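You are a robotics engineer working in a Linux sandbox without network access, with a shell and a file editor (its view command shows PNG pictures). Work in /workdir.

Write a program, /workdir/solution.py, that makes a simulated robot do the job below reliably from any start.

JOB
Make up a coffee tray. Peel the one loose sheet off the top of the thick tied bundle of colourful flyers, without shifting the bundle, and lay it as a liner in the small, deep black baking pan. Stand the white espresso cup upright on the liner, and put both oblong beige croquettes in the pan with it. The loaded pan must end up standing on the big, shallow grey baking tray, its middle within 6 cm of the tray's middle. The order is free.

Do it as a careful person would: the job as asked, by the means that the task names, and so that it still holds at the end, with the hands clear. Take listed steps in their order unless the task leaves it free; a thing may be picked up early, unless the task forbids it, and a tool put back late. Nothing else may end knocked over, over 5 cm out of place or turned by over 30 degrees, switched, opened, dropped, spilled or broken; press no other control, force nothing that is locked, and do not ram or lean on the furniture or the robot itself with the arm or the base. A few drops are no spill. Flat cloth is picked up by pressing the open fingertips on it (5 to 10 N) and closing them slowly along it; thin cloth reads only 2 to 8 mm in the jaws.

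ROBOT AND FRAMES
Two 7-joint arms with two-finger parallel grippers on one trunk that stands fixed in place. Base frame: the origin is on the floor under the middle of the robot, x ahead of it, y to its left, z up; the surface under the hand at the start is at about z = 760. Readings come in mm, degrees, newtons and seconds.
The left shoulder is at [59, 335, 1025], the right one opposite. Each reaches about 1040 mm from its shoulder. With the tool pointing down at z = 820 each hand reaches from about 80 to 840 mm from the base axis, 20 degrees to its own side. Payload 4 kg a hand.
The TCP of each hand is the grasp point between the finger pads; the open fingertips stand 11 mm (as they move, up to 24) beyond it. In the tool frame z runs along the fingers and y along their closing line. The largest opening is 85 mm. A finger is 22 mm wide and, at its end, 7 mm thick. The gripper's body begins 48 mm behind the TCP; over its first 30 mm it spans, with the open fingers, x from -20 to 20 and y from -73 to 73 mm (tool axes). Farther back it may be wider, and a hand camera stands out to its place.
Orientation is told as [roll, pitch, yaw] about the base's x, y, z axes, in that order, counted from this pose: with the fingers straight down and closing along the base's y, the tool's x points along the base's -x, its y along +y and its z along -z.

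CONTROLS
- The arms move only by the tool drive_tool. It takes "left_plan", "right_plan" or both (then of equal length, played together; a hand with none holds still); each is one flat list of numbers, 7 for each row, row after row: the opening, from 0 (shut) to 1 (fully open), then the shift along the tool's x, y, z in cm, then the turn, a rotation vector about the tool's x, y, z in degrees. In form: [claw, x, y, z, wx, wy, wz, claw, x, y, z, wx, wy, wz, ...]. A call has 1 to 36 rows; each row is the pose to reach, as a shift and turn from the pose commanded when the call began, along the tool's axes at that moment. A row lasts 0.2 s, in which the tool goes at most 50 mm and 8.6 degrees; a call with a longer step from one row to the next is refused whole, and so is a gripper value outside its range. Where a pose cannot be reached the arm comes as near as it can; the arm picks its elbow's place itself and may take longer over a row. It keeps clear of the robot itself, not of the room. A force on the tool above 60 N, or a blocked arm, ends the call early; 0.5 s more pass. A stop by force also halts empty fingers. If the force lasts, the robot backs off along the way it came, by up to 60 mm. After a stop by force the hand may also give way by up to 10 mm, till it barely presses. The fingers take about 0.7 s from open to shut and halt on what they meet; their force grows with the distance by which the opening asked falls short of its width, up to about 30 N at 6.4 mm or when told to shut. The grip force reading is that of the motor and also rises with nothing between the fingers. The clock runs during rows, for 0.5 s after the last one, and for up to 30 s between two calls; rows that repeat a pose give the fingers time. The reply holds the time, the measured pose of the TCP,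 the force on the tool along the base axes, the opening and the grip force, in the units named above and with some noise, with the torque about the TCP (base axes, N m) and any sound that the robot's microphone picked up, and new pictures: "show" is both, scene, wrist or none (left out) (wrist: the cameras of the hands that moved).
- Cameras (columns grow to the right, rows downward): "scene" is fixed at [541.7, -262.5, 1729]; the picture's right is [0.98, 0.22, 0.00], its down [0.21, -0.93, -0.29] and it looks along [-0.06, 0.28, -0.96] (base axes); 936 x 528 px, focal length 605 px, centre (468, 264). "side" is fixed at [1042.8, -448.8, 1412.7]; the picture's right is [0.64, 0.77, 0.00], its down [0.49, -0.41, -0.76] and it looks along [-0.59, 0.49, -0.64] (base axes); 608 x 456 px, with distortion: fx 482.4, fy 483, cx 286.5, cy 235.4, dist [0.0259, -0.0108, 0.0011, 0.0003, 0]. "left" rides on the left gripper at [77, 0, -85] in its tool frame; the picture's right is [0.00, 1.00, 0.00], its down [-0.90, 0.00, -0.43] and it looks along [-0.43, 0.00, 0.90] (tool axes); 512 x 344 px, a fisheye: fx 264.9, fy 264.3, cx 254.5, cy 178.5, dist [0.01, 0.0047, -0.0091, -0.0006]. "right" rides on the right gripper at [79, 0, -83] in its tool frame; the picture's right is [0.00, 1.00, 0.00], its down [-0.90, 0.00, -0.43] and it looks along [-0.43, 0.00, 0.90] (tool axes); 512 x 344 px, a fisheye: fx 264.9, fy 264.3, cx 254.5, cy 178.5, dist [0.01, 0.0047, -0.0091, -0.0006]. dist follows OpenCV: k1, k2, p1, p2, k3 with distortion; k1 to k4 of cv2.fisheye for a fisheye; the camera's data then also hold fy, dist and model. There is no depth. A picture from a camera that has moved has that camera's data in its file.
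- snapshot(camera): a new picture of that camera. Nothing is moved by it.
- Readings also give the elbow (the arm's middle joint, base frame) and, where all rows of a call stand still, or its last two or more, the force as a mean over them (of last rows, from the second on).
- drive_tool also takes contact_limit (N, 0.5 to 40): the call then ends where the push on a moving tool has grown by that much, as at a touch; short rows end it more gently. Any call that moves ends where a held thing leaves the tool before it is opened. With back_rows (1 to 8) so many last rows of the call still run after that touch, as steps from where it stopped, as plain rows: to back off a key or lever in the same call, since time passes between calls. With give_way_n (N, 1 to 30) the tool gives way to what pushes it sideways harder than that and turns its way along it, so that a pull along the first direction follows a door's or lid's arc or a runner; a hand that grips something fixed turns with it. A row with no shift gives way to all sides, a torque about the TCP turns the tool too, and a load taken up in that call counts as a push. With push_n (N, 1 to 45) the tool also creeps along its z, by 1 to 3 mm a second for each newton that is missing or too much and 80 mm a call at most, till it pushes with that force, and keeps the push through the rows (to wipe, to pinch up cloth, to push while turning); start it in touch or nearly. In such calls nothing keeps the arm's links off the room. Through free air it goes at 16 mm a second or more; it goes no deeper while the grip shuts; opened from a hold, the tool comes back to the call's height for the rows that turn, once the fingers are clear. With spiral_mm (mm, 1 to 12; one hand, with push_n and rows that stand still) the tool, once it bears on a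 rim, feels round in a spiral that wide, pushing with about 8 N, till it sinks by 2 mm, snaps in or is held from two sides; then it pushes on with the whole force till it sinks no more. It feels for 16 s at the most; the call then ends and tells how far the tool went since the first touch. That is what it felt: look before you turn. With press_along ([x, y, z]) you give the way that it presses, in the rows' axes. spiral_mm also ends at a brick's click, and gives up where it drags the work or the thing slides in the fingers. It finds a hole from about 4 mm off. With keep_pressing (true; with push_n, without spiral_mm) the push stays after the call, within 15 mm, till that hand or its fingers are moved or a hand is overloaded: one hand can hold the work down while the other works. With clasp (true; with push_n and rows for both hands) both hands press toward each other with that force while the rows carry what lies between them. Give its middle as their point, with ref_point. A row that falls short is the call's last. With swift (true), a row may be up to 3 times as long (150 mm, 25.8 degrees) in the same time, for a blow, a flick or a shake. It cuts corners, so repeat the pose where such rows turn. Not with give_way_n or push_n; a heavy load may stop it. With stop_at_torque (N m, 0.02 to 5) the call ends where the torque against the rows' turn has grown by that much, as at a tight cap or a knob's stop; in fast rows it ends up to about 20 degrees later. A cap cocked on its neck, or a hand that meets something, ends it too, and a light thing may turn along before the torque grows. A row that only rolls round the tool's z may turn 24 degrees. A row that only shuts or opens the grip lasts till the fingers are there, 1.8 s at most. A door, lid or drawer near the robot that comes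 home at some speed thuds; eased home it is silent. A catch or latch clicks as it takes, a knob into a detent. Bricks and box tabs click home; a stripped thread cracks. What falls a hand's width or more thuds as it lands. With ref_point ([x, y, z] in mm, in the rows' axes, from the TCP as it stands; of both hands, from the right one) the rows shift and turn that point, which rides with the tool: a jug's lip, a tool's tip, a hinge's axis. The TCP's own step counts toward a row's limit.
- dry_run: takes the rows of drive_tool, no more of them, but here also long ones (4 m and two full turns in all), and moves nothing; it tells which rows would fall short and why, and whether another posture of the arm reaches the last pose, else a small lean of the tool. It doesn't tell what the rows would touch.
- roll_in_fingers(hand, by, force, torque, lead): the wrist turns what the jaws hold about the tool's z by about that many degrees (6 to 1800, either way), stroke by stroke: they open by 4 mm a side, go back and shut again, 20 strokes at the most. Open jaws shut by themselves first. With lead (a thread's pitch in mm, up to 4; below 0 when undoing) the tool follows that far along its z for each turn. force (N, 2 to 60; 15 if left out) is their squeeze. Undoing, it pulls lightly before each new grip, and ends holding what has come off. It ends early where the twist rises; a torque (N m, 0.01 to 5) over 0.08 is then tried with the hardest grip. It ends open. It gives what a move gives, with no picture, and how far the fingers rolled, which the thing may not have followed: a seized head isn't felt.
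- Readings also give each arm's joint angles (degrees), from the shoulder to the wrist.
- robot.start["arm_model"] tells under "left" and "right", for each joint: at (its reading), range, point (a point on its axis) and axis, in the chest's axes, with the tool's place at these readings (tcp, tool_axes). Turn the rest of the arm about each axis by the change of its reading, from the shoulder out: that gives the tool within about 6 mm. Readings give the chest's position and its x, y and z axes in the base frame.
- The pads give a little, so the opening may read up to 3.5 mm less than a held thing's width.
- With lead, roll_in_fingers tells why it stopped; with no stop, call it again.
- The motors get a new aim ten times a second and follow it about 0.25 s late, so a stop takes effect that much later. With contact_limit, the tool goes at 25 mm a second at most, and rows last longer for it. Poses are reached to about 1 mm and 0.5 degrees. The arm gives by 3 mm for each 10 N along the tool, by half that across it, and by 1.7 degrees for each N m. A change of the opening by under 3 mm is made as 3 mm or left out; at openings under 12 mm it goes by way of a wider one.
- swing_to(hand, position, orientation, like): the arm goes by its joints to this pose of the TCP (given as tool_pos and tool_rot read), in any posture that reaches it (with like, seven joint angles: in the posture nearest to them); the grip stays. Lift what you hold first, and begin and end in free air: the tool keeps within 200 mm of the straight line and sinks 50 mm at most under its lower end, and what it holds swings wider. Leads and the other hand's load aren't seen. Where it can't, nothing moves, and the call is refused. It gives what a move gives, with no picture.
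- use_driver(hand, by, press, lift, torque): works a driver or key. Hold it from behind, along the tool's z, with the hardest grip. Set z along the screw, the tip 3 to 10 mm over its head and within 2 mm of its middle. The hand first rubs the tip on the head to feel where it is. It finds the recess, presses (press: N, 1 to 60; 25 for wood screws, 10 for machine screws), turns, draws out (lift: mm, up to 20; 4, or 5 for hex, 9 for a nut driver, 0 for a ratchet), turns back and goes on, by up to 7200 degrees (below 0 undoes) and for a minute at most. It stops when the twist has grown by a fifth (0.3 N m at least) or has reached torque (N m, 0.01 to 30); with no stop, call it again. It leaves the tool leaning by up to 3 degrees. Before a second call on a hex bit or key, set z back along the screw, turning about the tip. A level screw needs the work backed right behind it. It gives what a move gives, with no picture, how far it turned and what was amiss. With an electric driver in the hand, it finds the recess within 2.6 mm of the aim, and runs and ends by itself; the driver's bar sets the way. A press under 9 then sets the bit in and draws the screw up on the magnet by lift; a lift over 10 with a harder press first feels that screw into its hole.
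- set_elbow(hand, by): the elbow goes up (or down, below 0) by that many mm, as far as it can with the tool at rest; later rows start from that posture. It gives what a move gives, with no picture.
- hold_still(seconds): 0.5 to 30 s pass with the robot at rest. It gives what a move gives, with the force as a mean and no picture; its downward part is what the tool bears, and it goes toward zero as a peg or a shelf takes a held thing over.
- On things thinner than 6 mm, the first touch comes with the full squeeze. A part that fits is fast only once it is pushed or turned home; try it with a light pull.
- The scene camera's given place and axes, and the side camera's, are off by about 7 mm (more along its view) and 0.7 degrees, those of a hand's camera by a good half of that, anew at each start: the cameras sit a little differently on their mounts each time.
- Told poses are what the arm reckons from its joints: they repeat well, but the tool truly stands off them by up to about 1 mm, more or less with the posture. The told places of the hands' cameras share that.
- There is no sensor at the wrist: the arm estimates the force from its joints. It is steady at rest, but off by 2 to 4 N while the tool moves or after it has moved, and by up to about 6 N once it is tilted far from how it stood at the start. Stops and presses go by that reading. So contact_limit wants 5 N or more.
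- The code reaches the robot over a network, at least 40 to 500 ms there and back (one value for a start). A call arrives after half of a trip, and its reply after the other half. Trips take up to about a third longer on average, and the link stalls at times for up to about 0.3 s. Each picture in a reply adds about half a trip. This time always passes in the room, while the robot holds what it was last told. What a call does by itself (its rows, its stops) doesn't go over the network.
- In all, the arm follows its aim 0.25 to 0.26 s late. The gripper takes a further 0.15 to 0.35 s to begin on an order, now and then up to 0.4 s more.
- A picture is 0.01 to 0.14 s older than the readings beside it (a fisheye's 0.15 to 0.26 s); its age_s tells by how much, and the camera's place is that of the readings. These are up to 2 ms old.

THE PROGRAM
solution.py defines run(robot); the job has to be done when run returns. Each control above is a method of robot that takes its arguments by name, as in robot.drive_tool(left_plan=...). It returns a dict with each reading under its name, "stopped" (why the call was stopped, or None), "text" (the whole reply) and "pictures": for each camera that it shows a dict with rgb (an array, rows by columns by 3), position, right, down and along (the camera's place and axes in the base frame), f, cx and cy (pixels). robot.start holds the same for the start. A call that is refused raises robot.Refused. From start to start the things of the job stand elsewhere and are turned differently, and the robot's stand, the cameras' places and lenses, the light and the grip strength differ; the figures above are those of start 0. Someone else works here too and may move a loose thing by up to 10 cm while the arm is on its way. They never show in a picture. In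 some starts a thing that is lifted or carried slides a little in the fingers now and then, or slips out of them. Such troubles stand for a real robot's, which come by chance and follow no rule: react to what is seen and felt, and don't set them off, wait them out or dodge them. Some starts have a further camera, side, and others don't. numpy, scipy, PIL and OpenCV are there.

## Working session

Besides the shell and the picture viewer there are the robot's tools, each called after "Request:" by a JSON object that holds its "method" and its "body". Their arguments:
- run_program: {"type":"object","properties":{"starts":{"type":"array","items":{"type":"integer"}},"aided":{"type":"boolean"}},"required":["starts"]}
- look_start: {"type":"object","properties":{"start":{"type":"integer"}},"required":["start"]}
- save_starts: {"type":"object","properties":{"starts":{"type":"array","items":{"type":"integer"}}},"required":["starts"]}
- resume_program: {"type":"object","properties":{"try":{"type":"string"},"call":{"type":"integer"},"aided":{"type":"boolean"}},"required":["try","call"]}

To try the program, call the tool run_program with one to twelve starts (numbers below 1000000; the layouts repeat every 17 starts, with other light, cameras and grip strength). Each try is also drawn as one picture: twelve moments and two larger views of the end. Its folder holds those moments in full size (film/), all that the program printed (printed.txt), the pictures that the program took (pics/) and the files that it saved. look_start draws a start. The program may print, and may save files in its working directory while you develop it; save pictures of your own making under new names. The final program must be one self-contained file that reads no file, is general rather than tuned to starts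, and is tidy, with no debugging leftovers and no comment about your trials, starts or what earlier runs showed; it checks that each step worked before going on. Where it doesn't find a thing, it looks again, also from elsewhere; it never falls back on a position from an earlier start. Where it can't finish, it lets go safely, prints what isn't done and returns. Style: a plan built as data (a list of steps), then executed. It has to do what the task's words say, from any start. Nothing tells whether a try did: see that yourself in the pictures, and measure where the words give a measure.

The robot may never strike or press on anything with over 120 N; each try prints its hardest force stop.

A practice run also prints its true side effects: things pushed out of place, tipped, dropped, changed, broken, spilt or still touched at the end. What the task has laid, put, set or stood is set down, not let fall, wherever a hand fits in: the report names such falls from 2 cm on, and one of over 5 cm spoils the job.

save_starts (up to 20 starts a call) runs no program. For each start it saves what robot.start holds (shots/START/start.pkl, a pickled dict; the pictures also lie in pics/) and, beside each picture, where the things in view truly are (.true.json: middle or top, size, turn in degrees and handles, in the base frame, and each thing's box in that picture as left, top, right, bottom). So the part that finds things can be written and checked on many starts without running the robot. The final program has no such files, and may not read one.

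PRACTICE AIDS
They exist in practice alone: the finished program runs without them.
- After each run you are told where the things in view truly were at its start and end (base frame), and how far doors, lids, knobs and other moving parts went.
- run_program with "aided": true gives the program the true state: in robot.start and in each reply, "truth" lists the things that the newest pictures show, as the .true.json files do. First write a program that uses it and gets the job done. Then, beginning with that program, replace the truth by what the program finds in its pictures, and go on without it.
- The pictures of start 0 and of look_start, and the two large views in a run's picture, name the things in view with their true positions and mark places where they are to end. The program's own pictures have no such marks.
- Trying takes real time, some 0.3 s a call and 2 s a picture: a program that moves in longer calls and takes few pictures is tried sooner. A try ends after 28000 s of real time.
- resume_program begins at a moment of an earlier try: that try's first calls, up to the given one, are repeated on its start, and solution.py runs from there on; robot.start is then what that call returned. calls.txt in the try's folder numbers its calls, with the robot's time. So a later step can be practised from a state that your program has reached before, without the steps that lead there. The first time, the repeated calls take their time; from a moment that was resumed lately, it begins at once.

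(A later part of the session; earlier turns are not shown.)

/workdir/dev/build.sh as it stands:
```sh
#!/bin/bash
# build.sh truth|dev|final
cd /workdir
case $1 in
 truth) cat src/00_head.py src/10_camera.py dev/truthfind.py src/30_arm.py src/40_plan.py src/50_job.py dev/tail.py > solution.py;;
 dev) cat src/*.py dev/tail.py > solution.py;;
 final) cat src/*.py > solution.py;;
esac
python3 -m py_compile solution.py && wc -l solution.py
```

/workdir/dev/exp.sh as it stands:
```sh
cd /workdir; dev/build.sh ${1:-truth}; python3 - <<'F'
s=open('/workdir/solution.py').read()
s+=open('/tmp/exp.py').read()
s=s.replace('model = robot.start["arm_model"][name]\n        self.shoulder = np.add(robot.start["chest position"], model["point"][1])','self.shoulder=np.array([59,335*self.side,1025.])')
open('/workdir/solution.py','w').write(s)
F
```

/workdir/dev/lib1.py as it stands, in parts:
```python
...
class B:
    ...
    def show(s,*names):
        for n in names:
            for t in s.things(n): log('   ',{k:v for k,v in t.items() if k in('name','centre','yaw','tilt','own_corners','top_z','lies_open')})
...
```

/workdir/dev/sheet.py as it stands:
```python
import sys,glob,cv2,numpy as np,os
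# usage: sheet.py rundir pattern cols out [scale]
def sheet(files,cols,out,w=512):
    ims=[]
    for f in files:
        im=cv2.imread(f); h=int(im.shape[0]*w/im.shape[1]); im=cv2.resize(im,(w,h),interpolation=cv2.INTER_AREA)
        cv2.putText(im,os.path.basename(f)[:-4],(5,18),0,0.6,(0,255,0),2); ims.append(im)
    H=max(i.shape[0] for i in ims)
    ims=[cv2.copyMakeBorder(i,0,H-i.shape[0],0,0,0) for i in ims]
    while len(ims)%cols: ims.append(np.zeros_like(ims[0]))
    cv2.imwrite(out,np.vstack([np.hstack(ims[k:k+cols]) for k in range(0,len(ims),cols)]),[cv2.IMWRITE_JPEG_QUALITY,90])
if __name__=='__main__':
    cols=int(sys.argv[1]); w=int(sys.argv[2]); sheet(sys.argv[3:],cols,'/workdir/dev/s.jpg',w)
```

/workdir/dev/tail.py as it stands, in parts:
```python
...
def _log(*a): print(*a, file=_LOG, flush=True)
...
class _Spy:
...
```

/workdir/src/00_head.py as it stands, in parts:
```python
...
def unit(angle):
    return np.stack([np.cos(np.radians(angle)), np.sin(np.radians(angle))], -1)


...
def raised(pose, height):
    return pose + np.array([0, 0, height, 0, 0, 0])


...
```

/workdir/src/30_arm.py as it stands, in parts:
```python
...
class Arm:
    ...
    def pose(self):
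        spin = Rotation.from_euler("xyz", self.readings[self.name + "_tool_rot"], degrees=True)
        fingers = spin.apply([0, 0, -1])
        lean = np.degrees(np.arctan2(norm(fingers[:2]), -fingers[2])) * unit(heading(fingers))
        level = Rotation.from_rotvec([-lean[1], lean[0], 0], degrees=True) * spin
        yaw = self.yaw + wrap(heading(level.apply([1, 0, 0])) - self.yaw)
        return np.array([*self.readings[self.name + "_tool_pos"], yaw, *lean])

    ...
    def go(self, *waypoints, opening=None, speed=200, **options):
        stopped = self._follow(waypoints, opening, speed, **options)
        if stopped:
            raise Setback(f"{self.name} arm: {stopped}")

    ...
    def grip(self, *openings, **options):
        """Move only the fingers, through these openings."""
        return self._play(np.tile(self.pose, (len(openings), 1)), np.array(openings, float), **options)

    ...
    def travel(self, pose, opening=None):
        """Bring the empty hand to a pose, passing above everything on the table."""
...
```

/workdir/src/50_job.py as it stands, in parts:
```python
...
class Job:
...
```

Request:
{"method": "run_program", "body": {"starts": [0,2,3,4,5,6,7,8], "aided": true}}

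```text
start 0: the program ran to its end; ended at 225 s after 124 calls; force stops 0; side effects: none; picture: runs/011_start0/film.png
truly, at the start (base frame, mm): coupon flyer middle [450.0, -270.0, 816.0], its own corners [[406.0, -375.0, 816.0], [515.0, -364.0, 816.0], [494.0, -165.0, 816.0], [385.0, -176.0, 816.0]], 100% lying open; baking pan middle [428.0, 153.0, 780.0], turned -92.0 degrees; espresso cup middle [484.0, -81.0, 785.0], turned -168.0 degrees; croquette middle [722.0, -239.0, 771.0], turned 177.0 degrees; croquette middle [752.0, -171.0, 773.0], turned -9.0 degrees; baking tray middle [719.0, 87.0, 770.0], turned -97.0 degrees; tied bundle of flyers middle [470.0, -270.0, 788.0], turned 0.0 degrees; flour canister middle [800.0, 350.0, 815.0], turned 90.0 degrees; table rag middle [433.0, 473.0, 764.0], its own corners [[370.0, 536.0, 761.0], [369.0, 529.0, 762.0], [373.0, 530.0, 764.0], [381.0, 534.0, 765.0]], 29% lying open; tortilla press lever middle [696.0, 490.0, 806.0], turned to -0.0 degrees (shut 0.0, open 105.0); tortilla press middle [678.0, 490.0, 795.0], turned 90.0 degrees
truly, at the end (base frame, mm): coupon flyer middle [704.0, 88.0, 771.0], its own corners [[617.0, 153.0, 791.0], [604.0, 44.0, 790.0], [797.0, 22.0, 768.0], [809.0, 131.0, 768.0]], 100% lying open; baking pan middle [707.0, 88.0, 784.0], turned -97.0 degrees; espresso cup middle [730.0, 76.0, 793.0], turned -157.0 degrees; croquette middle [670.0, 123.0, 779.0], turned -175.0 degrees; croquette middle [652.0, 55.0, 781.0], turned -37.0 degrees; baking tray middle [719.0, 87.0, 770.0], turned -97.0 degrees; table rag middle [433.0, 473.0, 764.0], its own corners [[370.0, 536.0, 761.0], [369.0, 529.0, 762.0], [373.0, 530.0, 764.0], [381.0, 534.0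, 765.0]], 29% lying open; tied bundle of flyers middle [470.0, -270.0, 788.0], turned 0.0 degrees; tortilla press lever middle [696.0, 490.0, 806.0], turned to -0.0 degrees (shut 0.0, open 105.0); tortilla press middle [678.0, 490.0, 795.0], turned 90.0 degrees; kitchen scale middle [680.0, -490.0, 769.0], turned 90.0 degrees
truly, parts that move: tortilla press lever turns from 0 (shut) to 105 (open) degrees: -0 at the start, -0 to -0 on the way, -0 at the end; kitchen scale tare button slides from 0 (shut) to 2 (open) mm: -0 at the start, -0 to -0 on the way, -0 at the end

start 2: the program ran to its end; ended at 226 s after 124 calls; force stops 0; side effects: none; picture: runs/011_start2/film.png
truly, at the start (base frame, mm): coupon flyer middle [500.0, -220.0, 816.0], its own corners [[456.0, -325.0, 816.0], [565.0, -314.0, 816.0], [544.0, -115.0, 816.0], [435.0, -126.0, 816.0]], 100% lying open; baking pan middle [486.0, 315.0, 780.0], turned -162.0 degrees; espresso cup middle [540.0, 96.0, 785.0], turned 68.0 degrees; croquette middle [716.0, -293.0, 771.0], turned -144.0 degrees; croquette middle [810.0, -117.0, 773.0], turned 18.0 degrees; baking tray middle [787.0, 49.0, 770.0], turned 0.0 degrees; tied bundle of flyers middle [520.0, -220.0, 788.0], turned 0.0 degrees; table rag middle [483.0, 523.0, 764.0], its own corners [[420.0, 586.0, 761.0], [419.0, 579.0, 762.0], [423.0, 579.0, 764.0], [431.0, 584.0, 765.0]], 29% lying open; tortilla press lever middle [746.0, 540.0, 806.0], turned to -0.0 degrees (shut 0.0, open 105.0); tortilla press middle [728.0, 540.0, 795.0], turned 90.0 degrees; flour canister middle [850.0, 400.0, 815.0], turned 90.0 degrees; kitchen scale middle [730.0, -440.0, 769.0], turned 90.0 degrees
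truly, at the end (base frame, mm): coupon flyer middle [761.0, 52.0, 771.0], its own corners [[666.0, 106.0, 790.0], [666.0, -4.0, 790.0], [860.0, -3.0, 768.0], [860.0, 107.0, 768.0]], 100% lying open; baking pan middle [763.0, 51.0, 784.0], turned -90.0 degrees; espresso cup middle [813.0, 68.0, 793.0], turned 60.0 degrees; croquette middle [723.0, 21.0, 779.0], turned -154.0 degrees; croquette middle [723.0, 82.0, 781.0], turned 18.0 degrees; baking tray middle [787.0, 49.0, 770.0], turned 0.0 degrees; table rag middle [483.0, 523.0, 764.0], its own corners [[420.0, 586.0, 761.0], [419.0, 579.0, 762.0], [423.0, 579.0, 764.0], [431.0, 584.0, 765.0]], 29% lying open; tied bundle of flyers middle [520.0, -220.0, 788.0], turned 0.0 degrees; tortilla press middle [728.0, 540.0, 795.0], turned 90.0 degrees; tortilla press lever middle [746.0, 540.0, 806.0], turned to -0.0 degrees (shut 0.0, open 105.0); kitchen scale middle [730.0, -440.0, 769.0], turned 90.0 degrees
truly, parts that move: tortilla press lever turns from 0 (shut) to 105 (open) degrees: -0 at the start, -0 to -0 on the way, -0 at the end; kitchen scale tare button slides from 0 (shut) to 2 (open) mm: -0 at the start, -0 to -0 on the way, -0 at the end; citrus press lever turns from 0 (shut) to 105 (open) degrees: -0 at the start, -0 to -0 on the way, -0 at the end

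start 3: the program ran to its end; ended at 239 s after 124 calls; force stops 0; side effects: none; picture: runs/011_start3/film.png
truly, at the start (base frame, mm): coupon flyer middle [450.0, -270.0, 816.0], its own corners [[406.0, -375.0, 816.0], [515.0, -364.0, 816.0], [494.0, -165.0, 816.0], [385.0, -176.0, 816.0]], 100% lying open; baking pan middle [474.0, 270.0, 780.0], turned 101.0 degrees; espresso cup middle [461.0, 77.0, 785.0], turned -112.0 degrees; croquette middle [660.0, -350.0, 771.0], turned -2.0 degrees; croquette middle [713.0, -213.0, 773.0], turned 134.0 degrees; baking tray middle [737.0, 0.0, 770.0], turned 0.0 degrees; tied bundle of flyers middle [470.0, -270.0, 788.0], turned 0.0 degrees; table rag middle [433.0, 473.0, 764.0], its own corners [[370.0, 536.0, 761.0], [369.0, 529.0, 762.0], [373.0, 530.0, 764.0], [381.0, 534.0, 765.0]], 29% lying open
truly, at the end (base frame, mm): coupon flyer middle [710.0, -1.0, 771.0], its own corners [[616.0, 50.0, 794.0], [616.0, -60.0, 786.0], [810.0, -53.0, 768.0], [807.0, 57.0, 768.0]], 100% lying open; baking pan middle [713.0, 0.0, 784.0], turned 90.0 degrees; espresso cup middle [744.0, -17.0, 793.0], turned -117.0 degrees; croquette middle [673.0, -30.0, 779.0], turned -3.0 degrees; croquette middle [673.0, 35.0, 780.0], turned -167.0 degrees; baking tray middle [737.0, 0.0, 770.0], turned 0.0 degrees; table rag middle [433.0, 473.0, 764.0], its own corners [[370.0, 536.0, 761.0], [369.0, 529.0, 762.0], [373.0, 530.0, 764.0], [381.0, 534.0, 765.0]], 29% lying open; tied bundle of flyers middle [470.0, -270.0, 788.0], turned 0.0 degrees; tortilla press lever middle [696.0, 490.0, 806.0], turned to -0.0 degrees (shut 0.0, open 105.0); tortilla press middle [678.0, 490.0, 795.0], turned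 90.0 degrees; kitchen scale middle [680.0, -490.0, 769.0], turned 90.0 degrees
truly, parts that move: tortilla press lever turns from 0 (shut) to 105 (open) degrees: -0 at the start, -0 to -0 on the way, -0 at the end; kitchen scale tare button slides from 0 (shut) to 2 (open) mm: -0 at the start, -0 to -0 on the way, -0 at the end; citrus press lever turns from 0 (shut) to 105 (open) degrees: -0 at the start, -0 to -0 on the way, -0 at the end

start 4: the program ran to its end; ended at 275 s after 154 calls; force stops 0; side effects: croqueta broken; picture: runs/011_start4/film.png
truly, at the start (base frame, mm): coupon flyer middle [500.0, -270.0, 816.0], its own corners [[456.0, -375.0, 816.0], [565.0, -364.0, 816.0], [544.0, -165.0, 816.0], [435.0, -176.0, 816.0]], 100% lying open; baking pan middle [494.0, 258.0, 780.0], turned 9.0 degrees; espresso cup middle [499.0, -45.0, 785.0], turned 63.0 degrees; croquette middle [571.0, -437.0, 771.0], turned -157.0 degrees; croquette middle [743.0, -188.0, 773.0], turned 152.0 degrees; baking tray middle [787.0, -1.0, 770.0], turned 0.0 degrees; tied bundle of flyers middle [520.0, -270.0, 788.0], turned 0.0 degrees; table rag middle [483.0, 473.0, 764.0], its own corners [[420.0, 536.0, 761.0], [419.0, 529.0, 762.0], [423.0, 529.0, 764.0], [431.0, 534.0, 765.0]], 29% lying open; tortilla press lever middle [746.0, 490.0, 806.0], turned to -0.0 degrees (shut 0.0, open 105.0); tortilla press middle [728.0, 490.0, 795.0], turned 90.0 degrees; flour canister middle [850.0, 350.0, 815.0], turned 90.0 degrees; kitchen scale middle [730.0, -490.0, 769.0], turned 90.0 degrees
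truly, at the end (base frame, mm): coupon flyer middle [761.0, -3.0, 771.0], its own corners [[667.0, 51.0, 788.0], [666.0, -59.0, 787.0], [860.0, -57.0, 768.0], [860.0, 53.0, 768.0]], 100% lying open; baking pan middle [764.0, -3.0, 784.0], turned 90.0 degrees; espresso cup middle [812.0, 13.0, 793.0], turned 62.0 degrees; croquette middle [733.0, -34.0, 779.0], turned -123.0 degrees; croquette middle [711.0, 33.0, 780.0], turned -150.0 degrees; baking tray middle [787.0, -1.0, 770.0], turned 0.0 degrees; table rag middle [483.0, 473.0, 764.0], its own corners [[420.0, 536.0, 761.0], [419.0, 529.0, 762.0], [423.0, 529.0, 764.0], [431.0, 534.0, 765.0]], 29% lying open; tied bundle of flyers middle [520.0, -270.0, 788.0], turned 0.0 degrees; tortilla press middle [728.0, 490.0, 795.0], turned 90.0 degrees; tortilla press lever middle [746.0, 490.0, 806.0], turned to -0.0 degrees (shut 0.0, open 105.0); kitchen scale middle [730.0, -490.0, 769.0], turned 90.0 degrees
truly, parts that move: tortilla press lever turns from 0 (shut) to 105 (open) degrees: -0 at the start, -0 to -0 on the way, -0 at the end; kitchen scale tare button slides from 0 (shut) to 2 (open) mm: -0 at the start, -0 to -0 on the way, -0 at the end; citrus press lever turns from 0 (shut) to 105 (open) degrees: -0 at the start, -0 to -0 on the way, -0 at the end
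put the pan on the tray: the fingers read 0.0 mm, which is no hold on the pan

start 5: the program ran to its end; ended at 243 s after 124 calls; force stops 0; side effects: none; picture: runs/011_start5/film.png
truly, at the start (base frame, mm): coupon flyer middle [500.0, -220.0, 816.0], its own corners [[456.0, -325.0, 816.0], [565.0, -314.0, 816.0], [544.0, -115.0, 816.0], [435.0, -126.0, 816.0]], 100% lying open; baking pan middle [498.0, 321.0, 780.0], turned -11.0 degrees; espresso cup middle [481.0, -26.0, 785.0], turned 161.0 degrees; croquette middle [806.0, -134.0, 771.0], turned -46.0 degrees; croquette middle [893.0, -261.0, 773.0], turned -141.0 degrees; baking tray middle [787.0, 50.0, 770.0], turned 0.0 degrees; tied bundle of flyers middle [520.0, -220.0, 788.0], turned 0.0 degrees; table rag middle [483.0, 523.0, 764.0], its own corners [[420.0, 586.0, 761.0], [419.0, 579.0, 762.0], [423.0, 580.0, 764.0], [431.0, 584.0, 765.0]], 29% lying open
truly, at the end (base frame, mm): coupon flyer middle [758.0, 50.0, 772.0], its own corners [[666.0, 106.0, 793.0], [666.0, -4.0, 794.0], [857.0, -7.0, 768.0], [858.0, 103.0, 768.0]], 100% lying open; baking pan middle [763.0, 50.0, 784.0], turned 90.0 degrees; espresso cup middle [784.0, 56.0, 793.0], turned 165.0 degrees; croquette middle [722.0, 21.0, 779.0], turned -18.0 degrees; croquette middle [714.0, 91.0, 781.0], turned -135.0 degrees; baking tray middle [787.0, 50.0, 770.0], turned 0.0 degrees; table rag middle [483.0, 523.0, 764.0], its own corners [[420.0, 586.0, 761.0], [419.0, 579.0, 762.0], [423.0, 580.0, 764.0], [431.0, 584.0, 765.0]], 29% lying open; tied bundle of flyers middle [520.0, -220.0, 788.0], turned 0.0 degrees; tortilla press lever middle [746.0, 540.0, 806.0], turned to -0.0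 degrees (shut 0.0, open 105.0); tortilla press middle [728.0, 540.0, 795.0], turned 90.0 degrees; kitchen scale middle [730.0, -440.0, 769.0], turned 90.0 degrees
truly, parts that move: tortilla press lever turns from 0 (shut) to 105 (open) degrees: -0 at the start, -0 to -0 on the way, -0 at the end; kitchen scale tare button slides from 0 (shut) to 2 (open) mm: -0 at the start, -0 to -0 on the way, -0 at the end; citrus press lever turns from 0 (shut) to 105 (open) degrees: -0 at the start, -0 to -0 on the way, -0 at the end

start 6: the program ran to its end; ended at 237 s after 126 calls; force stops 0; side effects: none; picture: runs/011_start6/film.png
truly, at the start (base frame, mm): coupon flyer middle [500.0, -220.0, 816.0], its own corners [[456.0, -325.0, 816.0], [565.0, -314.0, 816.0], [544.0, -115.0, 816.0], [435.0, -126.0, 816.0]], 100% lying open; baking pan middle [533.0, 311.0, 780.0], turned 0.0 degrees; espresso cup middle [520.0, 120.0, 785.0], turned 138.0 degrees; croquette middle [699.0, -148.0, 771.0], turned 86.0 degrees; croquette middle [790.0, -135.0, 773.0], turned -174.0 degrees; baking tray middle [787.0, 49.0, 770.0], turned 0.0 degrees; tied bundle of flyers middle [520.0, -220.0, 788.0], turned 0.0 degrees; table rag middle [483.0, 523.0, 764.0], its own corners [[420.0, 586.0, 761.0], [419.0, 579.0, 762.0], [423.0, 579.0, 764.0], [431.0, 584.0, 765.0]], 29% lying open; kitchen scale middle [730.0, -440.0, 769.0], turned 90.0 degrees; kitchen scale tare button middle [816.0, -385.0, 779.0], slid to -0.0 (shut 0.0, open 2.0); tortilla press lever middle [746.0, 540.0, 806.0], turned to -0.0 degrees (shut 0.0, open 105.0); tortilla press middle [728.0, 540.0, 795.0], turned 90.0 degrees
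truly, at the end (base frame, mm): coupon flyer middle [712.0, 39.0, 788.0], its own corners [[712.0, 99.0, 823.0], [705.0, -5.0, 851.0], [679.0, 55.0, 764.0], [682.0, 54.0, 768.0]], 32% lying open; baking pan middle [771.0, 52.0, 784.0], turned 93.0 degrees; espresso cup middle [796.0, 67.0, 793.0], turned 138.0 degrees; croquette middle [733.0, 17.0, 793.0], turned -11.0 degrees; croquette middle [716.0, 95.0, 780.0], turned -134.0 degrees; baking tray middle [787.0, 50.0, 770.0], turned 0.0 degrees; table rag middle [483.0, 523.0, 764.0], its own corners [[420.0, 586.0, 761.0], [419.0, 579.0, 762.0], [423.0, 579.0, 764.0], [431.0, 584.0, 765.0]], 29% lying open; tied bundle of flyers middle [520.0, -220.0, 788.0], turned 0.0 degrees; tortilla press lever middle [746.0, 540.0, 806.0], turned to -0.0 degrees (shut 0.0, open 105.0); tortilla press middle [728.0, 540.0, 795.0], turned 90.0 degrees; kitchen scale middle [730.0, -440.0, 769.0], turned 90.0 degrees
truly, parts that move: kitchen scale tare button slides from 0 (shut) to 2 (open) mm: -0 at the start, -0 to -0 on the way, -0 at the end; tortilla press lever turns from 0 (shut) to 105 (open) degrees: -0 at the start, -0 to -0 on the way, -0 at the end; citrus press lever turns from 0 (shut) to 105 (open) degrees: -0 at the start, -0 to -0 on the way, -0 at the end

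start 7: the program ran to its end; ended at 255 s after 126 calls; force stops 0; side effects: none; picture: runs/011_start7/film.png
truly, at the start (base frame, mm): coupon flyer middle [450.0, -220.0, 816.0], its own corners [[406.0, -325.0, 816.0], [515.0, -314.0, 816.0], [494.0, -115.0, 816.0], [385.0, -126.0, 816.0]], 100% lying open; baking pan middle [563.0, 282.0, 780.0], turned -91.0 degrees; espresso cup middle [446.0, 12.0, 785.0], turned -29.0 degrees; croquette middle [680.0, -177.0, 771.0], turned 139.0 degrees; croquette middle [746.0, -151.0, 773.0], turned 83.0 degrees; baking tray middle [737.0, 49.0, 770.0], turned 0.0 degrees; tied bundle of flyers middle [470.0, -220.0, 788.0], turned 0.0 degrees; table rag middle [433.0, 523.0, 764.0], its own corners [[370.0, 586.0, 761.0], [369.0, 579.0, 762.0], [373.0, 579.0, 764.0], [381.0, 584.0, 765.0]], 29% lying open; tortilla press lever middle [696.0, 540.0, 806.0], turned to -0.0 degrees (shut 0.0, open 105.0); flour canister middle [800.0, 400.0, 815.0], turned 90.0 degrees; tortilla press middle [678.0, 540.0, 795.0], turned 90.0 degrees
truly, at the end (base frame, mm): coupon flyer middle [711.0, 45.0, 771.0], its own corners [[617.0, 100.0, 790.0], [617.0, -10.0, 789.0], [811.0, -10.0, 768.0], [811.0, 100.0, 768.0]], 100% lying open; baking pan middle [714.0, 48.0, 784.0], turned -90.0 degrees; espresso cup middle [763.0, 31.0, 793.0], turned -60.0 degrees; croquette middle [673.0, 19.0, 779.0], turned 147.0 degrees; croquette middle [681.0, 82.0, 781.0], turned 15.0 degrees; baking tray middle [737.0, 49.0, 770.0], turned 0.0 degrees; table rag middle [433.0, 523.0, 764.0], its own corners [[370.0, 586.0, 761.0], [369.0, 579.0, 762.0], [373.0, 579.0, 764.0], [381.0, 584.0, 765.0]], 29% lying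 open; tied bundle of flyers middle [470.0, -220.0, 788.0], turned 0.0 degrees; tortilla press lever middle [696.0, 540.0, 806.0], turned to -0.0 degrees (shut 0.0, open 105.0); tortilla press middle [678.0, 540.0, 795.0], turned 90.0 degrees; kitchen scale middle [680.0, -440.0, 769.0], turned 90.0 degrees
truly, parts that move: tortilla press lever turns from 0 (shut) to 105 (open) degrees: -0 at the start, -0 to -0 on the way, -0 at the end; kitchen scale tare button slides from 0 (shut) to 2 (open) mm: -0 at the start, -0 to -0 on the way, -0 at the end; citrus press lever turns from 0 (shut) to 105 (open) degrees: -0 at the start, -0 to -0 on the way, -0 at the end

start 8: the program ran to its end; ended at 344 s after 154 calls; force stops 0; side effects: croqueta broken; picture: runs/011_start8/film.png
truly, at the start (base frame, mm): coupon flyer middle [450.0, -220.0, 816.0], its own corners [[406.0, -325.0, 816.0], [515.0, -314.0, 816.0], [494.0, -115.0, 816.0], [385.0, -126.0, 816.0]], 100% lying open; baking pan middle [431.0, 208.0, 780.0], turned 91.0 degrees; espresso cup middle [494.0, -3.0, 785.0], turned 175.0 degrees; croquette middle [772.0, -228.0, 771.0], turned 66.0 degrees; croquette middle [703.0, -139.0, 773.0], turned -43.0 degrees; baking tray middle [737.0, 49.0, 770.0], turned 0.0 degrees; tied bundle of flyers middle [470.0, -220.0, 788.0], turned 0.0 degrees; table rag middle [433.0, 523.0, 764.0], its own corners [[370.0, 586.0, 761.0], [369.0, 579.0, 762.0], [373.0, 579.0, 764.0], [381.0, 584.0, 765.0]], 29% lying open; kitchen scale middle [680.0, -440.0, 769.0], turned 90.0 degrees; kitchen scale tare button middle [766.0, -385.0, 779.0], slid to -0.0 (shut 0.0, open 2.0); tortilla press lever middle [696.0, 540.0, 806.0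], turned to -0.0 degrees (shut 0.0, open 105.0); tortilla press middle [678.0, 540.0, 795.0], turned 90.0 degrees; flour canister middle [800.0, 400.0, 815.0], turned 90.0 degrees; oil dish middle [830.0, -350.0, 778.0], turned -90.0 degrees
truly, at the end (base frame, mm): coupon flyer middle [709.0, 45.0, 771.0], its own corners [[614.0, 101.0, 787.0], [615.0, -9.0, 790.0], [808.0, -9.0, 768.0], [808.0, 101.0, 768.0]], 100% lying open; baking pan middle [711.0, 47.0, 784.0], turned 90.0 degrees; espresso cup middle [734.0, 48.0, 793.0], turned 180.0 degrees; croquette middle [672.0, 7.0, 779.0], turned 88.0 degrees; croquette middle [670.0, 82.0, 780.0], turned -4.0 degrees; baking tray middle [737.0, 49.0, 770.0], turned 0.0 degrees; table rag middle [433.0, 523.0, 764.0], its own corners [[370.0, 586.0, 761.0], [369.0, 579.0, 762.0], [373.0, 579.0, 764.0], [381.0, 584.0, 765.0]], 29% lying open; tied bundle of flyers middle [470.0, -220.0, 788.0], turned 0.0 degrees; tortilla press lever middle [696.0, 540.0, 806.0], turned to -0.0 degrees (shut 0.0, open 105.0); tortilla press middle [678.0, 540.0, 795.0], turned 90.0 degrees; kitchen scale middle [680.0, -440.0, 769.0], turned 90.0 degrees
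truly, parts that move: kitchen scale tare button slides from 0 (shut) to 2 (open) mm: -0 at the start, -0 to -0 on the way, -0 at the end; tortilla press lever turns from 0 (shut) to 105 (open) degrees: -0 at the start, -0 to -0 on the way, -0 at the end; citrus press lever turns from 0 (shut) to 105 (open) degrees: -0 at the start, -0 to -0 on the way, -0 at the end
put the first croquette in the pan: the fingers read 20.8 mm, which is no hold on the croquette
```

```bash
cd /workdir; cat > dev/show.sh <<'E'
#!/bin/bash
# show.sh run from to
sed -E 's/ j \[[^]]*\]//; s/look_down_on\/look_from/ldo/; s/the force on the tool changed by as much as was asked.*/TOUCH/; s/; the commanded pose.*//' /workdir/runs/$1/log.txt | awk -v a=$2 -v b=$3 '($1+0>=a && $1+0<=b) || $1+0==0' | cut -c1-${4:-220}
E
chmod +x dev/show.sh; echo S4; dev/show.sh 011_start4 25 36 300; echo; grep -E "croquette/move/(grip|feel_to|go)|left the tool" runs/011_start4/log.txt | sed -E 's/ j \[[^]]*\]//' | cut -c1-170; echo S8;  dev/show.sh 011_start8 88 102 200; echo S6; dev/show.sh 011_start6 24 72 260
```

```text
S4
25 57.4 L put_pan_on_tray/move/approach/look/grip [481, 356, 904] [0, -10, -171] F [-1.0, -0.4, 0.3] w 85.1 0.1  
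26 PIC left put_pan_on_tray/move/approach/look
27 58.9 L put_pan_on_tray/move/go [481, 355, 839] [0, -10, -171] F [-0.1, 0.1, -0.9] w 31.9 0.1  
28 61.9 L put_pan_on_tray/move/feel_to [481, 355, 799] [0, -10, -171] F [-0.7, -0.1, -1.4] w 31.9 0.1  
29 63.6 L put_pan_on_tray/move/grip [481, 355, 799] [0, -10, -171] F [-0.3, -0.2, -2.3] w 0.0 33.0  
30 64.8 L let_go/grip [481, 355, 799] [0, -10, -171] F [-0.3, -0.3, -2.2] w 16.1 0.0  
31 66.5 L let_go/rise/go [480, 355, 936] [0, -10, -171] F [-0.3, -0.8, -1.1] w 16.1 0.1  
32 68.8 L survey/look_from/travel [534, 199, 1070] [0, 25, 180] F [2.6, 2.4, -1.7] w 84.7 0.1  
33 69.6 L survey/look_from/look/grip [534, 200, 1070] [0, 25, 180] F [2.6, 2.5, -1.8] w 84.7 0.1  
34 PIC left survey/look_from/look ('baking pan', [545.0, 234.0, 780.0], 9.0, 0)
35 73.3 L survey/look_from/travel [600, 138, 1046] [0, 0, 90] F [0.7, 1.1, -1.5] w 84.7 0.1  
36 74.0 L survey/look_from/look/grip [600, 138, 1046] [0, 0, 90] F [0.2, 1.0, -1.7] w 84.7 0.0  
cpu 5.443894343

121 219.6 R put_croquette/move/go [570, -437, 813] [0, 10, -157] F [2.8, 0.7, -0.2] w 39.6 0.1  
122 221.9 R put_croquette/move/feel_to [571, -438, 788] [0, 10, -157] F [0.8, 0.0, 0.5] w 39.6 0.0  
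123 224.6 R put_croquette/move/grip [571, -438, 788] [0, 10, -157] F [0.9, 0.0, 0.5] w 22.0 0.0 stopped in row 3 (right hand): the held thing left the tool; the commanded
124 226.0 R put_croquette/move/grip [571, -438, 788] [0, 10, -157] F [0.6, 0.1, 0.5] w 21.1 9.8  
125 230.9 R put_croquette/move/go [732, -34, 868] [0, 10, -120] F [-0.1, -0.4, -1.0] w 20.9 8.4  
128 233.7 R put_croquette/move/go [733, -33, 814] [0, 10, -120] F [1.8, -0.5, 0.0] w 20.9 7.9  
129 236.1 R put_croquette/move/feel_to [733, -34, 794] [0, 10, -120] F [1.5, 0.5, 1.9] w 20.9 8.2 stopped in row 9 (right hand): the force on the tool changed by as much 
130 237.5 R put_croquette/move/grip [733, -34, 794] [0, 10, -120] F [0.9, 0.9, 1.4] w 36.7 0.0  
131 239.4 R put_croquette/move/go [732, -33, 900] [0, 10, -120] F [1.1, -0.3, -1.0] w 36.7 0.1  
140 251.4 R put_croquette/move/go [743, -188, 812] [0, 10, 152] F [1.1, 0.2, 0.6] w 38.7 0.2  
141 253.5 R put_croquette/move/feel_to [742, -188, 789] [0, 10, 152] F [-2.0, -0.7, -1.0] w 38.7 0.0  
142 255.1 R put_croquette/move/grip [742, -188, 789] [0, 10, 152] F [-2.1, -0.8, -0.9] w 24.4 7.0  
143 258.7 R put_croquette/move/go [713, 27, 858] [0, 10, -150] F [-0.1, -1.7, -1.0] w 24.4 7.2  
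146 261.1 R put_croquette/move/go [714, 27, 813] [0, 10, -150] F [0.2, 0.1, 1.3] w 24.4 7.0  
147 263.5 R put_croquette/move/feel_to [714, 27, 796] [0, 10, -150] F [0.6, 0.7, 0.4] w 24.4 6.4 stopped in row 9 (right hand): the force on the tool changed by as much a
148 265.0 R put_croquette/move/grip [712, 27, 796] [0, 10, -150] F [1.3, 2.0, -0.6] w 37.6 0.1  
149 267.0 R put_croquette/move/go [714, 27, 901] [0, 10, -150] F [0.7, -1.9, -2.8] w 37.6 0.0  
S8
88 202.9 R put_croquette/move/approach/travel [768, -230, 934] [0, 11, -114] F [1.9, 2.1, -0.6] w 85.2 0.0  
89 204.7 R put_croquette/move/approach/travel/go [771, -229, 893] [0, 10, -114] F [-0.6, 0.1, -0.3] w 85.2 0.1  
90 205.9 R put_croquette/move/approach/look/grip [771, -229, 893] [0, 10, -114] F [-0.3, -0.3, -0.3] w 85.2 0.1  
91 PIC right put_croquette/move/approach/look
92 209.0 R put_croquette/move/go [772, -229, 813] [0, 9, -114] F [-0.3, 0.9, 1.2] w 39.6 0.1  
93 211.7 R put_croquette/move/feel_to [772, -229, 788] [0, 10, -114] F [0.7, 1.5, 0.9] w 39.6 0.1  
94 214.2 R put_croquette/move/grip [772, -228, 789] [0, 10, -114] F [0.5, 2.1, 0.0] w 20.8 5.6  
95 215.8 R let_go/grip [772, -228, 789] [0, 10, -114] F [0.5, 2.1, 0.0] w 36.8 0.0  
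96 218.0 R let_go/rise/go [769, -229, 934] [0, 10, -114] F [0.5, 1.3, 0.0] w 36.8 0.1  
97 222.6 R survey/make_way_for/travel [400, -470, 1051] [0, 0, 130] F [1.1, 0.2, -0.7] w 36.8 0.0  
98 225.8 L survey/look_from/travel [534, 200, 1070] [0, 25, -180] F [-1.2, 1.1, 0.0] w 84.8 0.1  
99 226.9 L survey/look_from/look/grip [534, 200, 1071] [0, 25, -180] F [-1.0, 1.2, 0.0] w 84.8 0.0  
100 PIC left survey/look_from/look ('croquette', [772.0, -228.0, 771.0], 65.0, 22)
101 231.6 L survey/look_from/travel [600, 138, 1045] [0, 0, 90] F [0.9, 1.2, 0.9] w 84.8 0.1  
102 232.7 L survey/look_from/look/grip [600, 138, 1046] [0, 0, 90] F [0.9, -0.2, 0.8] w 84.8 0.0  
cpu 7.677916721
S6
24 56.5 L put_pan_on_tray/move/approach/travel/go [533, 410, 904] [0, 0, -180] F [-0.2, 0.5, -1.0] w 85.1 0.0  
25 57.2 L put_pan_on_tray/move/approach/look/grip [533, 410, 904] [0, 0, -180] F [-0.2, 0.6, -1.2] w 85.1 0.0  
26 PIC left put_pan_on_tray/move/approach/look
27 58.8 L put_pan_on_tray/move/go [533, 409, 838] [0, 0, 180] F [-1.6, 1.5, 0.4] w 32.0 0.0  
28 61.7 L put_pan_on_tray/move/feel_to [533, 409, 797] [0, 0, 180] F [-1.9, -1.3, -1.0] w 32.0 0.2  
29 63.5 L put_pan_on_tray/move/grip [533, 409, 798] [0, 0, 180] F [0.0, -2.0, -0.6] w 2.8 36.4  
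30 68.3 L put_pan_on_tray/move/go [669, 48, 872] [0, 0, -90] F [-1.0, 0.4, -5.0] w 2.8 36.5  
31 69.9 L put_pan_on_tray/move/look/grip [670, 49, 873] [0, 0, -90] F [-0.6, 0.7, -4.8] w 2.8 36.0  
32 PIC left put_pan_on_tray/move/look ('baking pan', [769.0, 50.0, 854.0], 90.0, 1)
33 71.8 L put_pan_on_tray/move/go [669, 49, 820] [0, 0, -90] F [-0.2, 1.0, -2.2] w 2.8 35.8  
34 74.0 L put_pan_on_tray/move/feel_to [670, 49, 802] [0, 0, -90] F [-2.6, -2.3, -3.0] w 2.8 36.9 stopped in row 8 (left hand): TOUCH
35 76.1 L put_pan_on_tray/move/grip [668, 49, 801] [0, 0, -90] F [-1.3, -0.6, -1.0] w 22.1 0.1  
36 78.1 L put_pan_on_tray/move/go [670, 50, 908] [0, 0, -90] F [-0.3, -0.4, -1.4] w 22.1 0.2  
37 79.2 L put_pan_on_tray/inspect/ldo/travel/rise/go [670, 50, 935] [0, 0, -90] F [-3.4, -1.8, -3.5] w 22.1 0.0  
38 83.4 L put_pan_on_tray/inspect/ldo/travel [736, 69, 980] [0, 25, 158] F [-2.2, -1.1, -1.2] w 85.1 0.1  
39 84.2 L put_pan_on_tray/inspect/ldo/look/grip [736, 69, 980] [0, 25, 159] F [-2.1, -1.1, -1.2] w 85.1 0.1  
40 PIC left put_pan_on_tray/inspect/ldo/look ('baking pan', [768.0, 50.0, 784.0], 90.0, 0)
41 88.1 L lay_liner/make_way_for/travel [399, 470, 1049] [0, 0, -130] F [0.6, 1.0, -3.2] w 85.1 0.2  
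42 90.6 R lay_liner/travel [505, -271, 985] [0, 0, -174] F [-0.5, 0.9, 1.1] w 85.1 0.1  
43 91.4 R lay_liner/look/grip [505, -271, 985] [0, 0, -174] F [-0.5, 0.8, 1.2] w 85.1 0.1  
44 PIC right lay_liner/look
45 93.3 R lay_liner/go [506, -271, 849] [0, 0, -174] F [-0.6, 0.6, 0.4] w 0.0 32.9  
46 95.0 R lay_liner/feel_to [506, -270, 841] [0, 0, -174] F [-0.3, 1.0, 0.8] w 0.0 32.9 stopped in row 6 (right hand): TOUCH
47 96.0 R lay_liner/grip [506, -270, 841] [0, 0, -174] F [-1.9, 0.6, 6.4] w 0.0 33.4  
48 99.0 R lay_liner/go [510, -306, 841] [0, 0, -174] F [-0.8, 2.2, 5.8] w 0.0 33.0  
49 100.3 R lay_liner/go [510, -308, 878] [0, 0, -174] F [-0.2, 0.1, -1.4] w 0.0 33.2  
50 101.9 R lay_liner/travel/go [505, -272, 986] [0, 0, -174] F [-1.4, 0.7, -0.5] w 85.1 0.1  
51 102.7 R lay_liner/look/grip [505, -272, 985] [0, 0, -174] F [-1.4, 0.7, -0.2] w 85.1 0.1  
52 PIC right lay_liner/look ('coupon flyer', [504.0, -257.0, 816.0], None, None, [[460.0, -362.0, 813.0], [569.0, -351.0, 814.0], [549.0, -152.0, 816.0], [440.0, -163.0, 816.0]], 1.0)
53 105.5 R lay_liner/travel [519, -402, 934] [-62, 0, -174] F [1.4, -0.8, -1.3] w 37.5 0.1  
54 106.9 R lay_liner/travel/go [519, -402, 887] [-62, 0, -174] F [1.1, -1.0, -1.3] w 37.5 0.1  
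55 108.7 R lay_liner/go [519, -396, 822] [-62, 0, -174] F [-1.3, -0.2, -0.3] w 37.5 0.1  
56 110.7 R lay_liner/go [514, -356, 821] [-62, 0, -174] F [-1.4, -2.6, -1.3] w 37.5 0.1  
57 113.0 R lay_liner [514, -357, 828] [-62, 0, -174] F [0.1, -3.0, -3.5] w 1.6 40.8  
58 113.9 R lay_liner/grip [514, -357, 828] [-62, 0, -174] F [0.1, -3.0, -3.5] w 1.6 40.6  
59 117.3 R lay_liner/go [505, -282, 1049] [-46, 0, -174] F [-0.6, -0.6, -1.0] w 1.6 40.7  
60 121.3 R lay_liner/go [777, 49, 1046] [-45, 0, 90] F [-0.8, 1.0, -1.5] w 1.6 40.7  
61 122.1 R lay_liner/look/grip [777, 49, 1046] [-45, 0, 90] F [-0.8, 1.0, -1.4] w 1.6 40.8  
62 PIC right lay_liner/look ('coupon flyer', [822.0, 45.0, 957.0], None, None, [[779.0, 105.0, 1041.0], [777.0, -5.0, 1043.0], [845.0, -16.0, 865.0], [838.0, 93.0, 856.0]], 0.37)
63 127.5 R lay_liner/go [683, 50, 824] [-35, 0, 90] F [1.9, -0.9, 3.6] w 1.6 41.1  
64 128.9 R lay_liner/grip [683, 51, 826] [-35, 0, 90] F [1.1, -0.1, 5.2] w 16.8 0.0  
65 131.1 R lay_liner/go [641, 49, 880] [-35, 0, 90] F [-0.3, 1.0, -1.8] w 16.3 0.0  
66 132.6 R lay_liner/inspect/ldo/travel/rise/go [641, 50, 935] [-35, 0, 90] F [0.2, -0.5, -0.7] w 16.3 0.0  
67 136.9 R lay_liner/inspect/ldo/travel [738, 23, 979] [0, 25, -152] F [0.6, 1.9, -0.1] w 85.1 0.1  
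68 137.7 R lay_liner/inspect/ldo/look/grip [738, 22, 980] [0, 25, -153] F [0.7, 1.6, -0.2] w 85.1 0.1  
69 PIC right lay_liner/inspect/ldo/look ('coupon flyer', [695.0, 29.0, 806.0], None, None, [[683.0, 64.0, 881.0], [649.0, -23.0, 827.0], [678.0, 55.0, 764.0], [676.0, 26.0, 768.0]], 0.33) ('baking pan', [770.0, 51.0, 784.0], 93.0, 0) ('baking tray', [787.0, 50
70 143.0 R stand_cup/move/approach/make_way_for/travel [401, -471, 1052] [0, 0, 130] F [0.9, 2.2, -0.9] w 85.1 0.0  
71 146.3 L stand_cup/move/approach/travel [531, 107, 934] [0, 20, 153] F [-2.1, -0.5, -0.5] w 85.1 0.1  
72 147.5 L stand_cup/move/approach/travel/go [532, 109, 901] [0, 20, 153] F [-2.6, -1.8, 1.7] w 85.1 0.1  
cpu 5.433974065
```

```bash
cd /workdir; for s in 0 2 3 4 5 6 7 8; do echo "start $s maxF $(grep -m1 'lay_liner/grip' runs/011_start$s/log.txt | sed -E 's/.* w ([0-9.]+) ([0-9.]+).*/\2/')"; python3 - <<E
import re
L=[l for l in open('runs/011_start$s/log.txt') if ' PIC ' not in l and l[0].isdigit()]
for a,b in zip(L,L[1:]):
    if 'croquette/move/grip' in b:
        w=re.search(r' w (\S+) (\S+)',b).groups()
        if float(w[0])<30: print('   ',b.split()[0],round(float(b.split()[1])-float(a.split()[1]),1),w,re.search(r'\[.*?\] \[.*?\]',b).group(),'stop' if 'stopped' in b else '')
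E
done; python3 dev/sheet.py 3 512 $(ls runs/011_start6/pics/*.png | grep -v 000_ | sed -n '10,13p') $(ls runs/011_start8/pics/*.png | grep -v 000_ | sed -n '17p;24p')
```

```text
start 0 maxF 22.7
    94 1.6 ('23.9', '3.4') [722, -239, 789] [0, 15, 177] 
    112 1.6 ('24.4', '7.1') [752, -171, 789] [0, 10, 171] 
start 2 maxF 30.4
    94 1.7 ('24.1', '5.0') [715, -294, 789] [0, 10, -144] 
    111 2.0 ('24.8', '4.9') [808, -118, 789] [0, 20, -162] 
start 3 maxF 29.2
    94 1.9 ('23.6', '6.0') [660, -350, 787] [0, 0, 178] 
    112 1.6 ('24.4', '6.0') [713, -213, 788] [0, 5, 134] 
start 4 maxF 31.7
    123 2.7 ('22.0', '0.0') [571, -438, 788] [0, 10, -157] stop
    124 1.4 ('21.1', '9.8') [571, -438, 788] [0, 10, -157] 
    142 1.6 ('24.4', '7.0') [742, -188, 789] [0, 10, 152] 
start 5 maxF 29.4
    94 1.7 ('23.6', '5.0') [804, -131, 788] [0, 35, 134] 
    112 1.7 ('24.3', '6.4') [889, -262, 792] [7, 30, -139] 
start 6 maxF 33.4
    96 1.6 ('23.9', '4.5') [701, -148, 791] [-6, 10, -80] 
    114 1.5 ('24.8', '5.8') [788, -135, 789] [0, 20, -174] 
start 7 maxF 16.6
    96 1.7 ('23.9', '3.2') [680, -177, 788] [0, 5, 139] 
    114 1.7 ('24.9', '5.2') [746, -152, 788] [0, 10, -97] 
start 8 maxF 28.1
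    94 2.5 ('20.8', '5.6') [772, -228, 789] [0, 10, -114] 
    123 1.9 ('22.4', '0.8') [772, -229, 788] [0, -10, 65] 
    124 2.5 ('21.2', '7.5') [772, -229, 788] [0, -10, 65] 
    142 2.0 ('24.4', '6.2') [702, -138, 789] [0, 15, 137] 
```

View /workdir/dev/s.jpg

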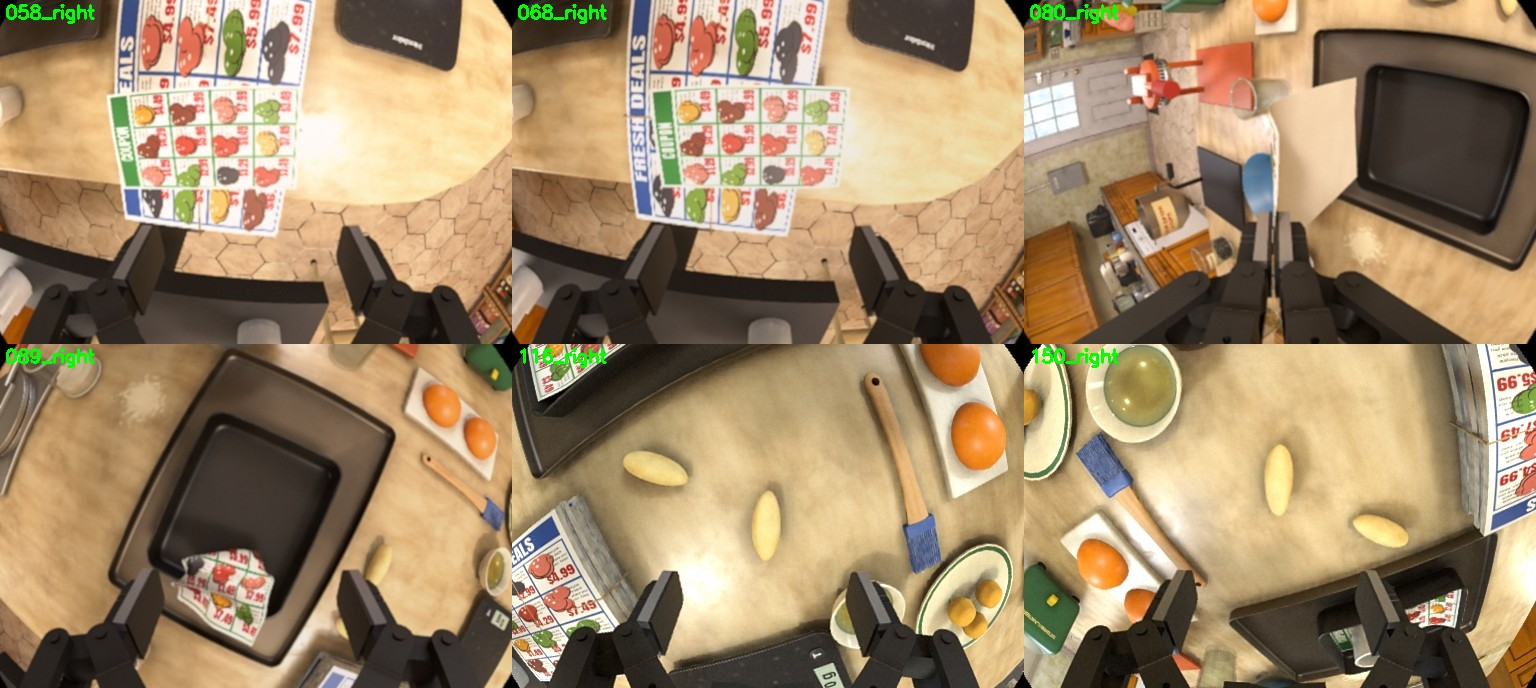

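```bash
cd /workdir; cat > /tmp/exp.py <<'E'

def run(robot):
    robot = _Spy(robot)
    job = Job(robot); arm = job.arms[1]; arm.yaw = -114; arm.opening = 39
    def trial(*calls):
        out = []
        o = calls[-1][-1]
        for c in (*calls, [o, o]):
            t = arm.readings['time']; s = arm.grip(*c)
            out.append((round(arm.readings['time'] - t, 1), arm.width, arm.squeeze, 'STOP' if s else ''))
        _log('--- trial', calls, out)
        arm.grip(39, 39)
    for k in range(20): trial([20])
    for k in range(10): trial([20, 20, 20])
    for k in range(15): trial([22])
    arm.go(raised(arm.pose, 60))
    arm.travel(np.array([702, -138, 850, -223, *(15 * unit(-43))]), 40)
    arm.go(np.array([702, -138, 789, -223, *(15 * unit(-43))]), speed=40)
    for k in range(20): trial([20.5])
    arm.go(raised(arm.pose, 60))
E
bash dev/exp.sh
```

```text
880 solution.py
```

Request:
{"method": "resume_program", "body": {"try": "011_start8", "call": 93}}

```text
start 8: the program ran to its end; ended at 557 s after 201 calls; force stops 0; side effects: croqueta broken; picture: runs/012_start8/film.png
truly, at the start (base frame, mm): coupon flyer middle [450.0, -220.0, 816.0], its own corners [[406.0, -325.0, 816.0], [515.0, -314.0, 816.0], [494.0, -115.0, 816.0], [385.0, -126.0, 816.0]], 100% lying open; baking pan middle [431.0, 208.0, 780.0], turned 91.0 degrees; espresso cup middle [494.0, -3.0, 785.0], turned 175.0 degrees; croquette middle [772.0, -228.0, 771.0], turned 66.0 degrees; croquette middle [703.0, -139.0, 773.0], turned -43.0 degrees; baking tray middle [737.0, 49.0, 770.0], turned 0.0 degrees; tied bundle of flyers middle [470.0, -220.0, 788.0], turned 0.0 degrees; table rag middle [433.0, 523.0, 764.0], its own corners [[370.0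, 586.0, 761.0], [369.0, 579.0, 762.0], [373.0, 579.0, 764.0], [381.0, 584.0, 765.0]], 29% lying open; kitchen scale middle [680.0, -440.0, 769.0], turned 90.0 degrees; kitchen scale tare button middle [766.0, -385.0, 779.0], slid to -0.0 (shut 0.0, open 2.0); tortilla press lever middle [696.0, 540.0, 806.0], turned to -0.0 degrees (shut 0.0, open 105.0); tortilla press middle [678.0, 540.0, 795.0], turned 90.0 degrees; flour canister middle [800.0, 400.0, 815.0], turned 90.0 degrees; oil dish middle [830.0, -350.0, 778.0], turned -90.0 degrees
truly, at the end (base frame, mm): coupon flyer middle [709.0, 45.0, 771.0], its own corners [[614.0, 100.0, 792.0], [615.0, -10.0, 791.0], [808.0, -9.0, 768.0], [808.0, 101.0, 768.0]], 100% lying open; baking pan middle [711.0, 47.0, 784.0], turned 90.0 degrees; espresso cup middle [734.0, 48.0, 793.0], turned -180.0 degrees; croquette middle [772.0, -229.0, 771.0], turned 64.0 degrees; croquette middle [705.0, -141.0, 773.0], turned -44.0 degrees; baking tray middle [737.0, 49.0, 770.0], turned 0.0 degrees; tied bundle of flyers middle [470.0, -220.0, 788.0], turned 0.0 degrees; pastry brush middle [915.0, -240.0, 766.0], turned -90.0 degrees; oil dish middle [830.0, -350.0, 778.0], turned -90.0 degrees; kitchen scale tare button middle [766.0, -385.0, 779.0], slid to -0.0 (shut 0.0, open 2.0); table rag middle [433.0, 523.0, 764.0], its own corners [[370.0, 586.0, 761.0], [369.0, 579.0, 762.0], [373.0, 579.0, 764.0], [381.0, 584.0, 765.0]], 29% lying open; kitchen scale middle [680.0, -440.0, 769.0], turned 90.0 degrees; orange half middle [1010.0, -135.0, 789.0], turned -90.0 degrees; cutting board middle [1010.0, -180.0, 766.0], turned -90.0 degrees; orange half middle [1010.0, -225.0, 789.0], turned -90.0 degrees; drinking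 glass middle [1000.0, 30.0, 805.0], turned -90.0 degrees
truly, parts that move: kitchen scale tare button slides from 0 (shut) to 2 (open) mm: -0 at the start, -0 to -0 on the way, -0 at the end; tortilla press lever turns from 0 (shut) to 105 (open) degrees: -0 at the start, -0 to -0 on the way, -0 at the end
```

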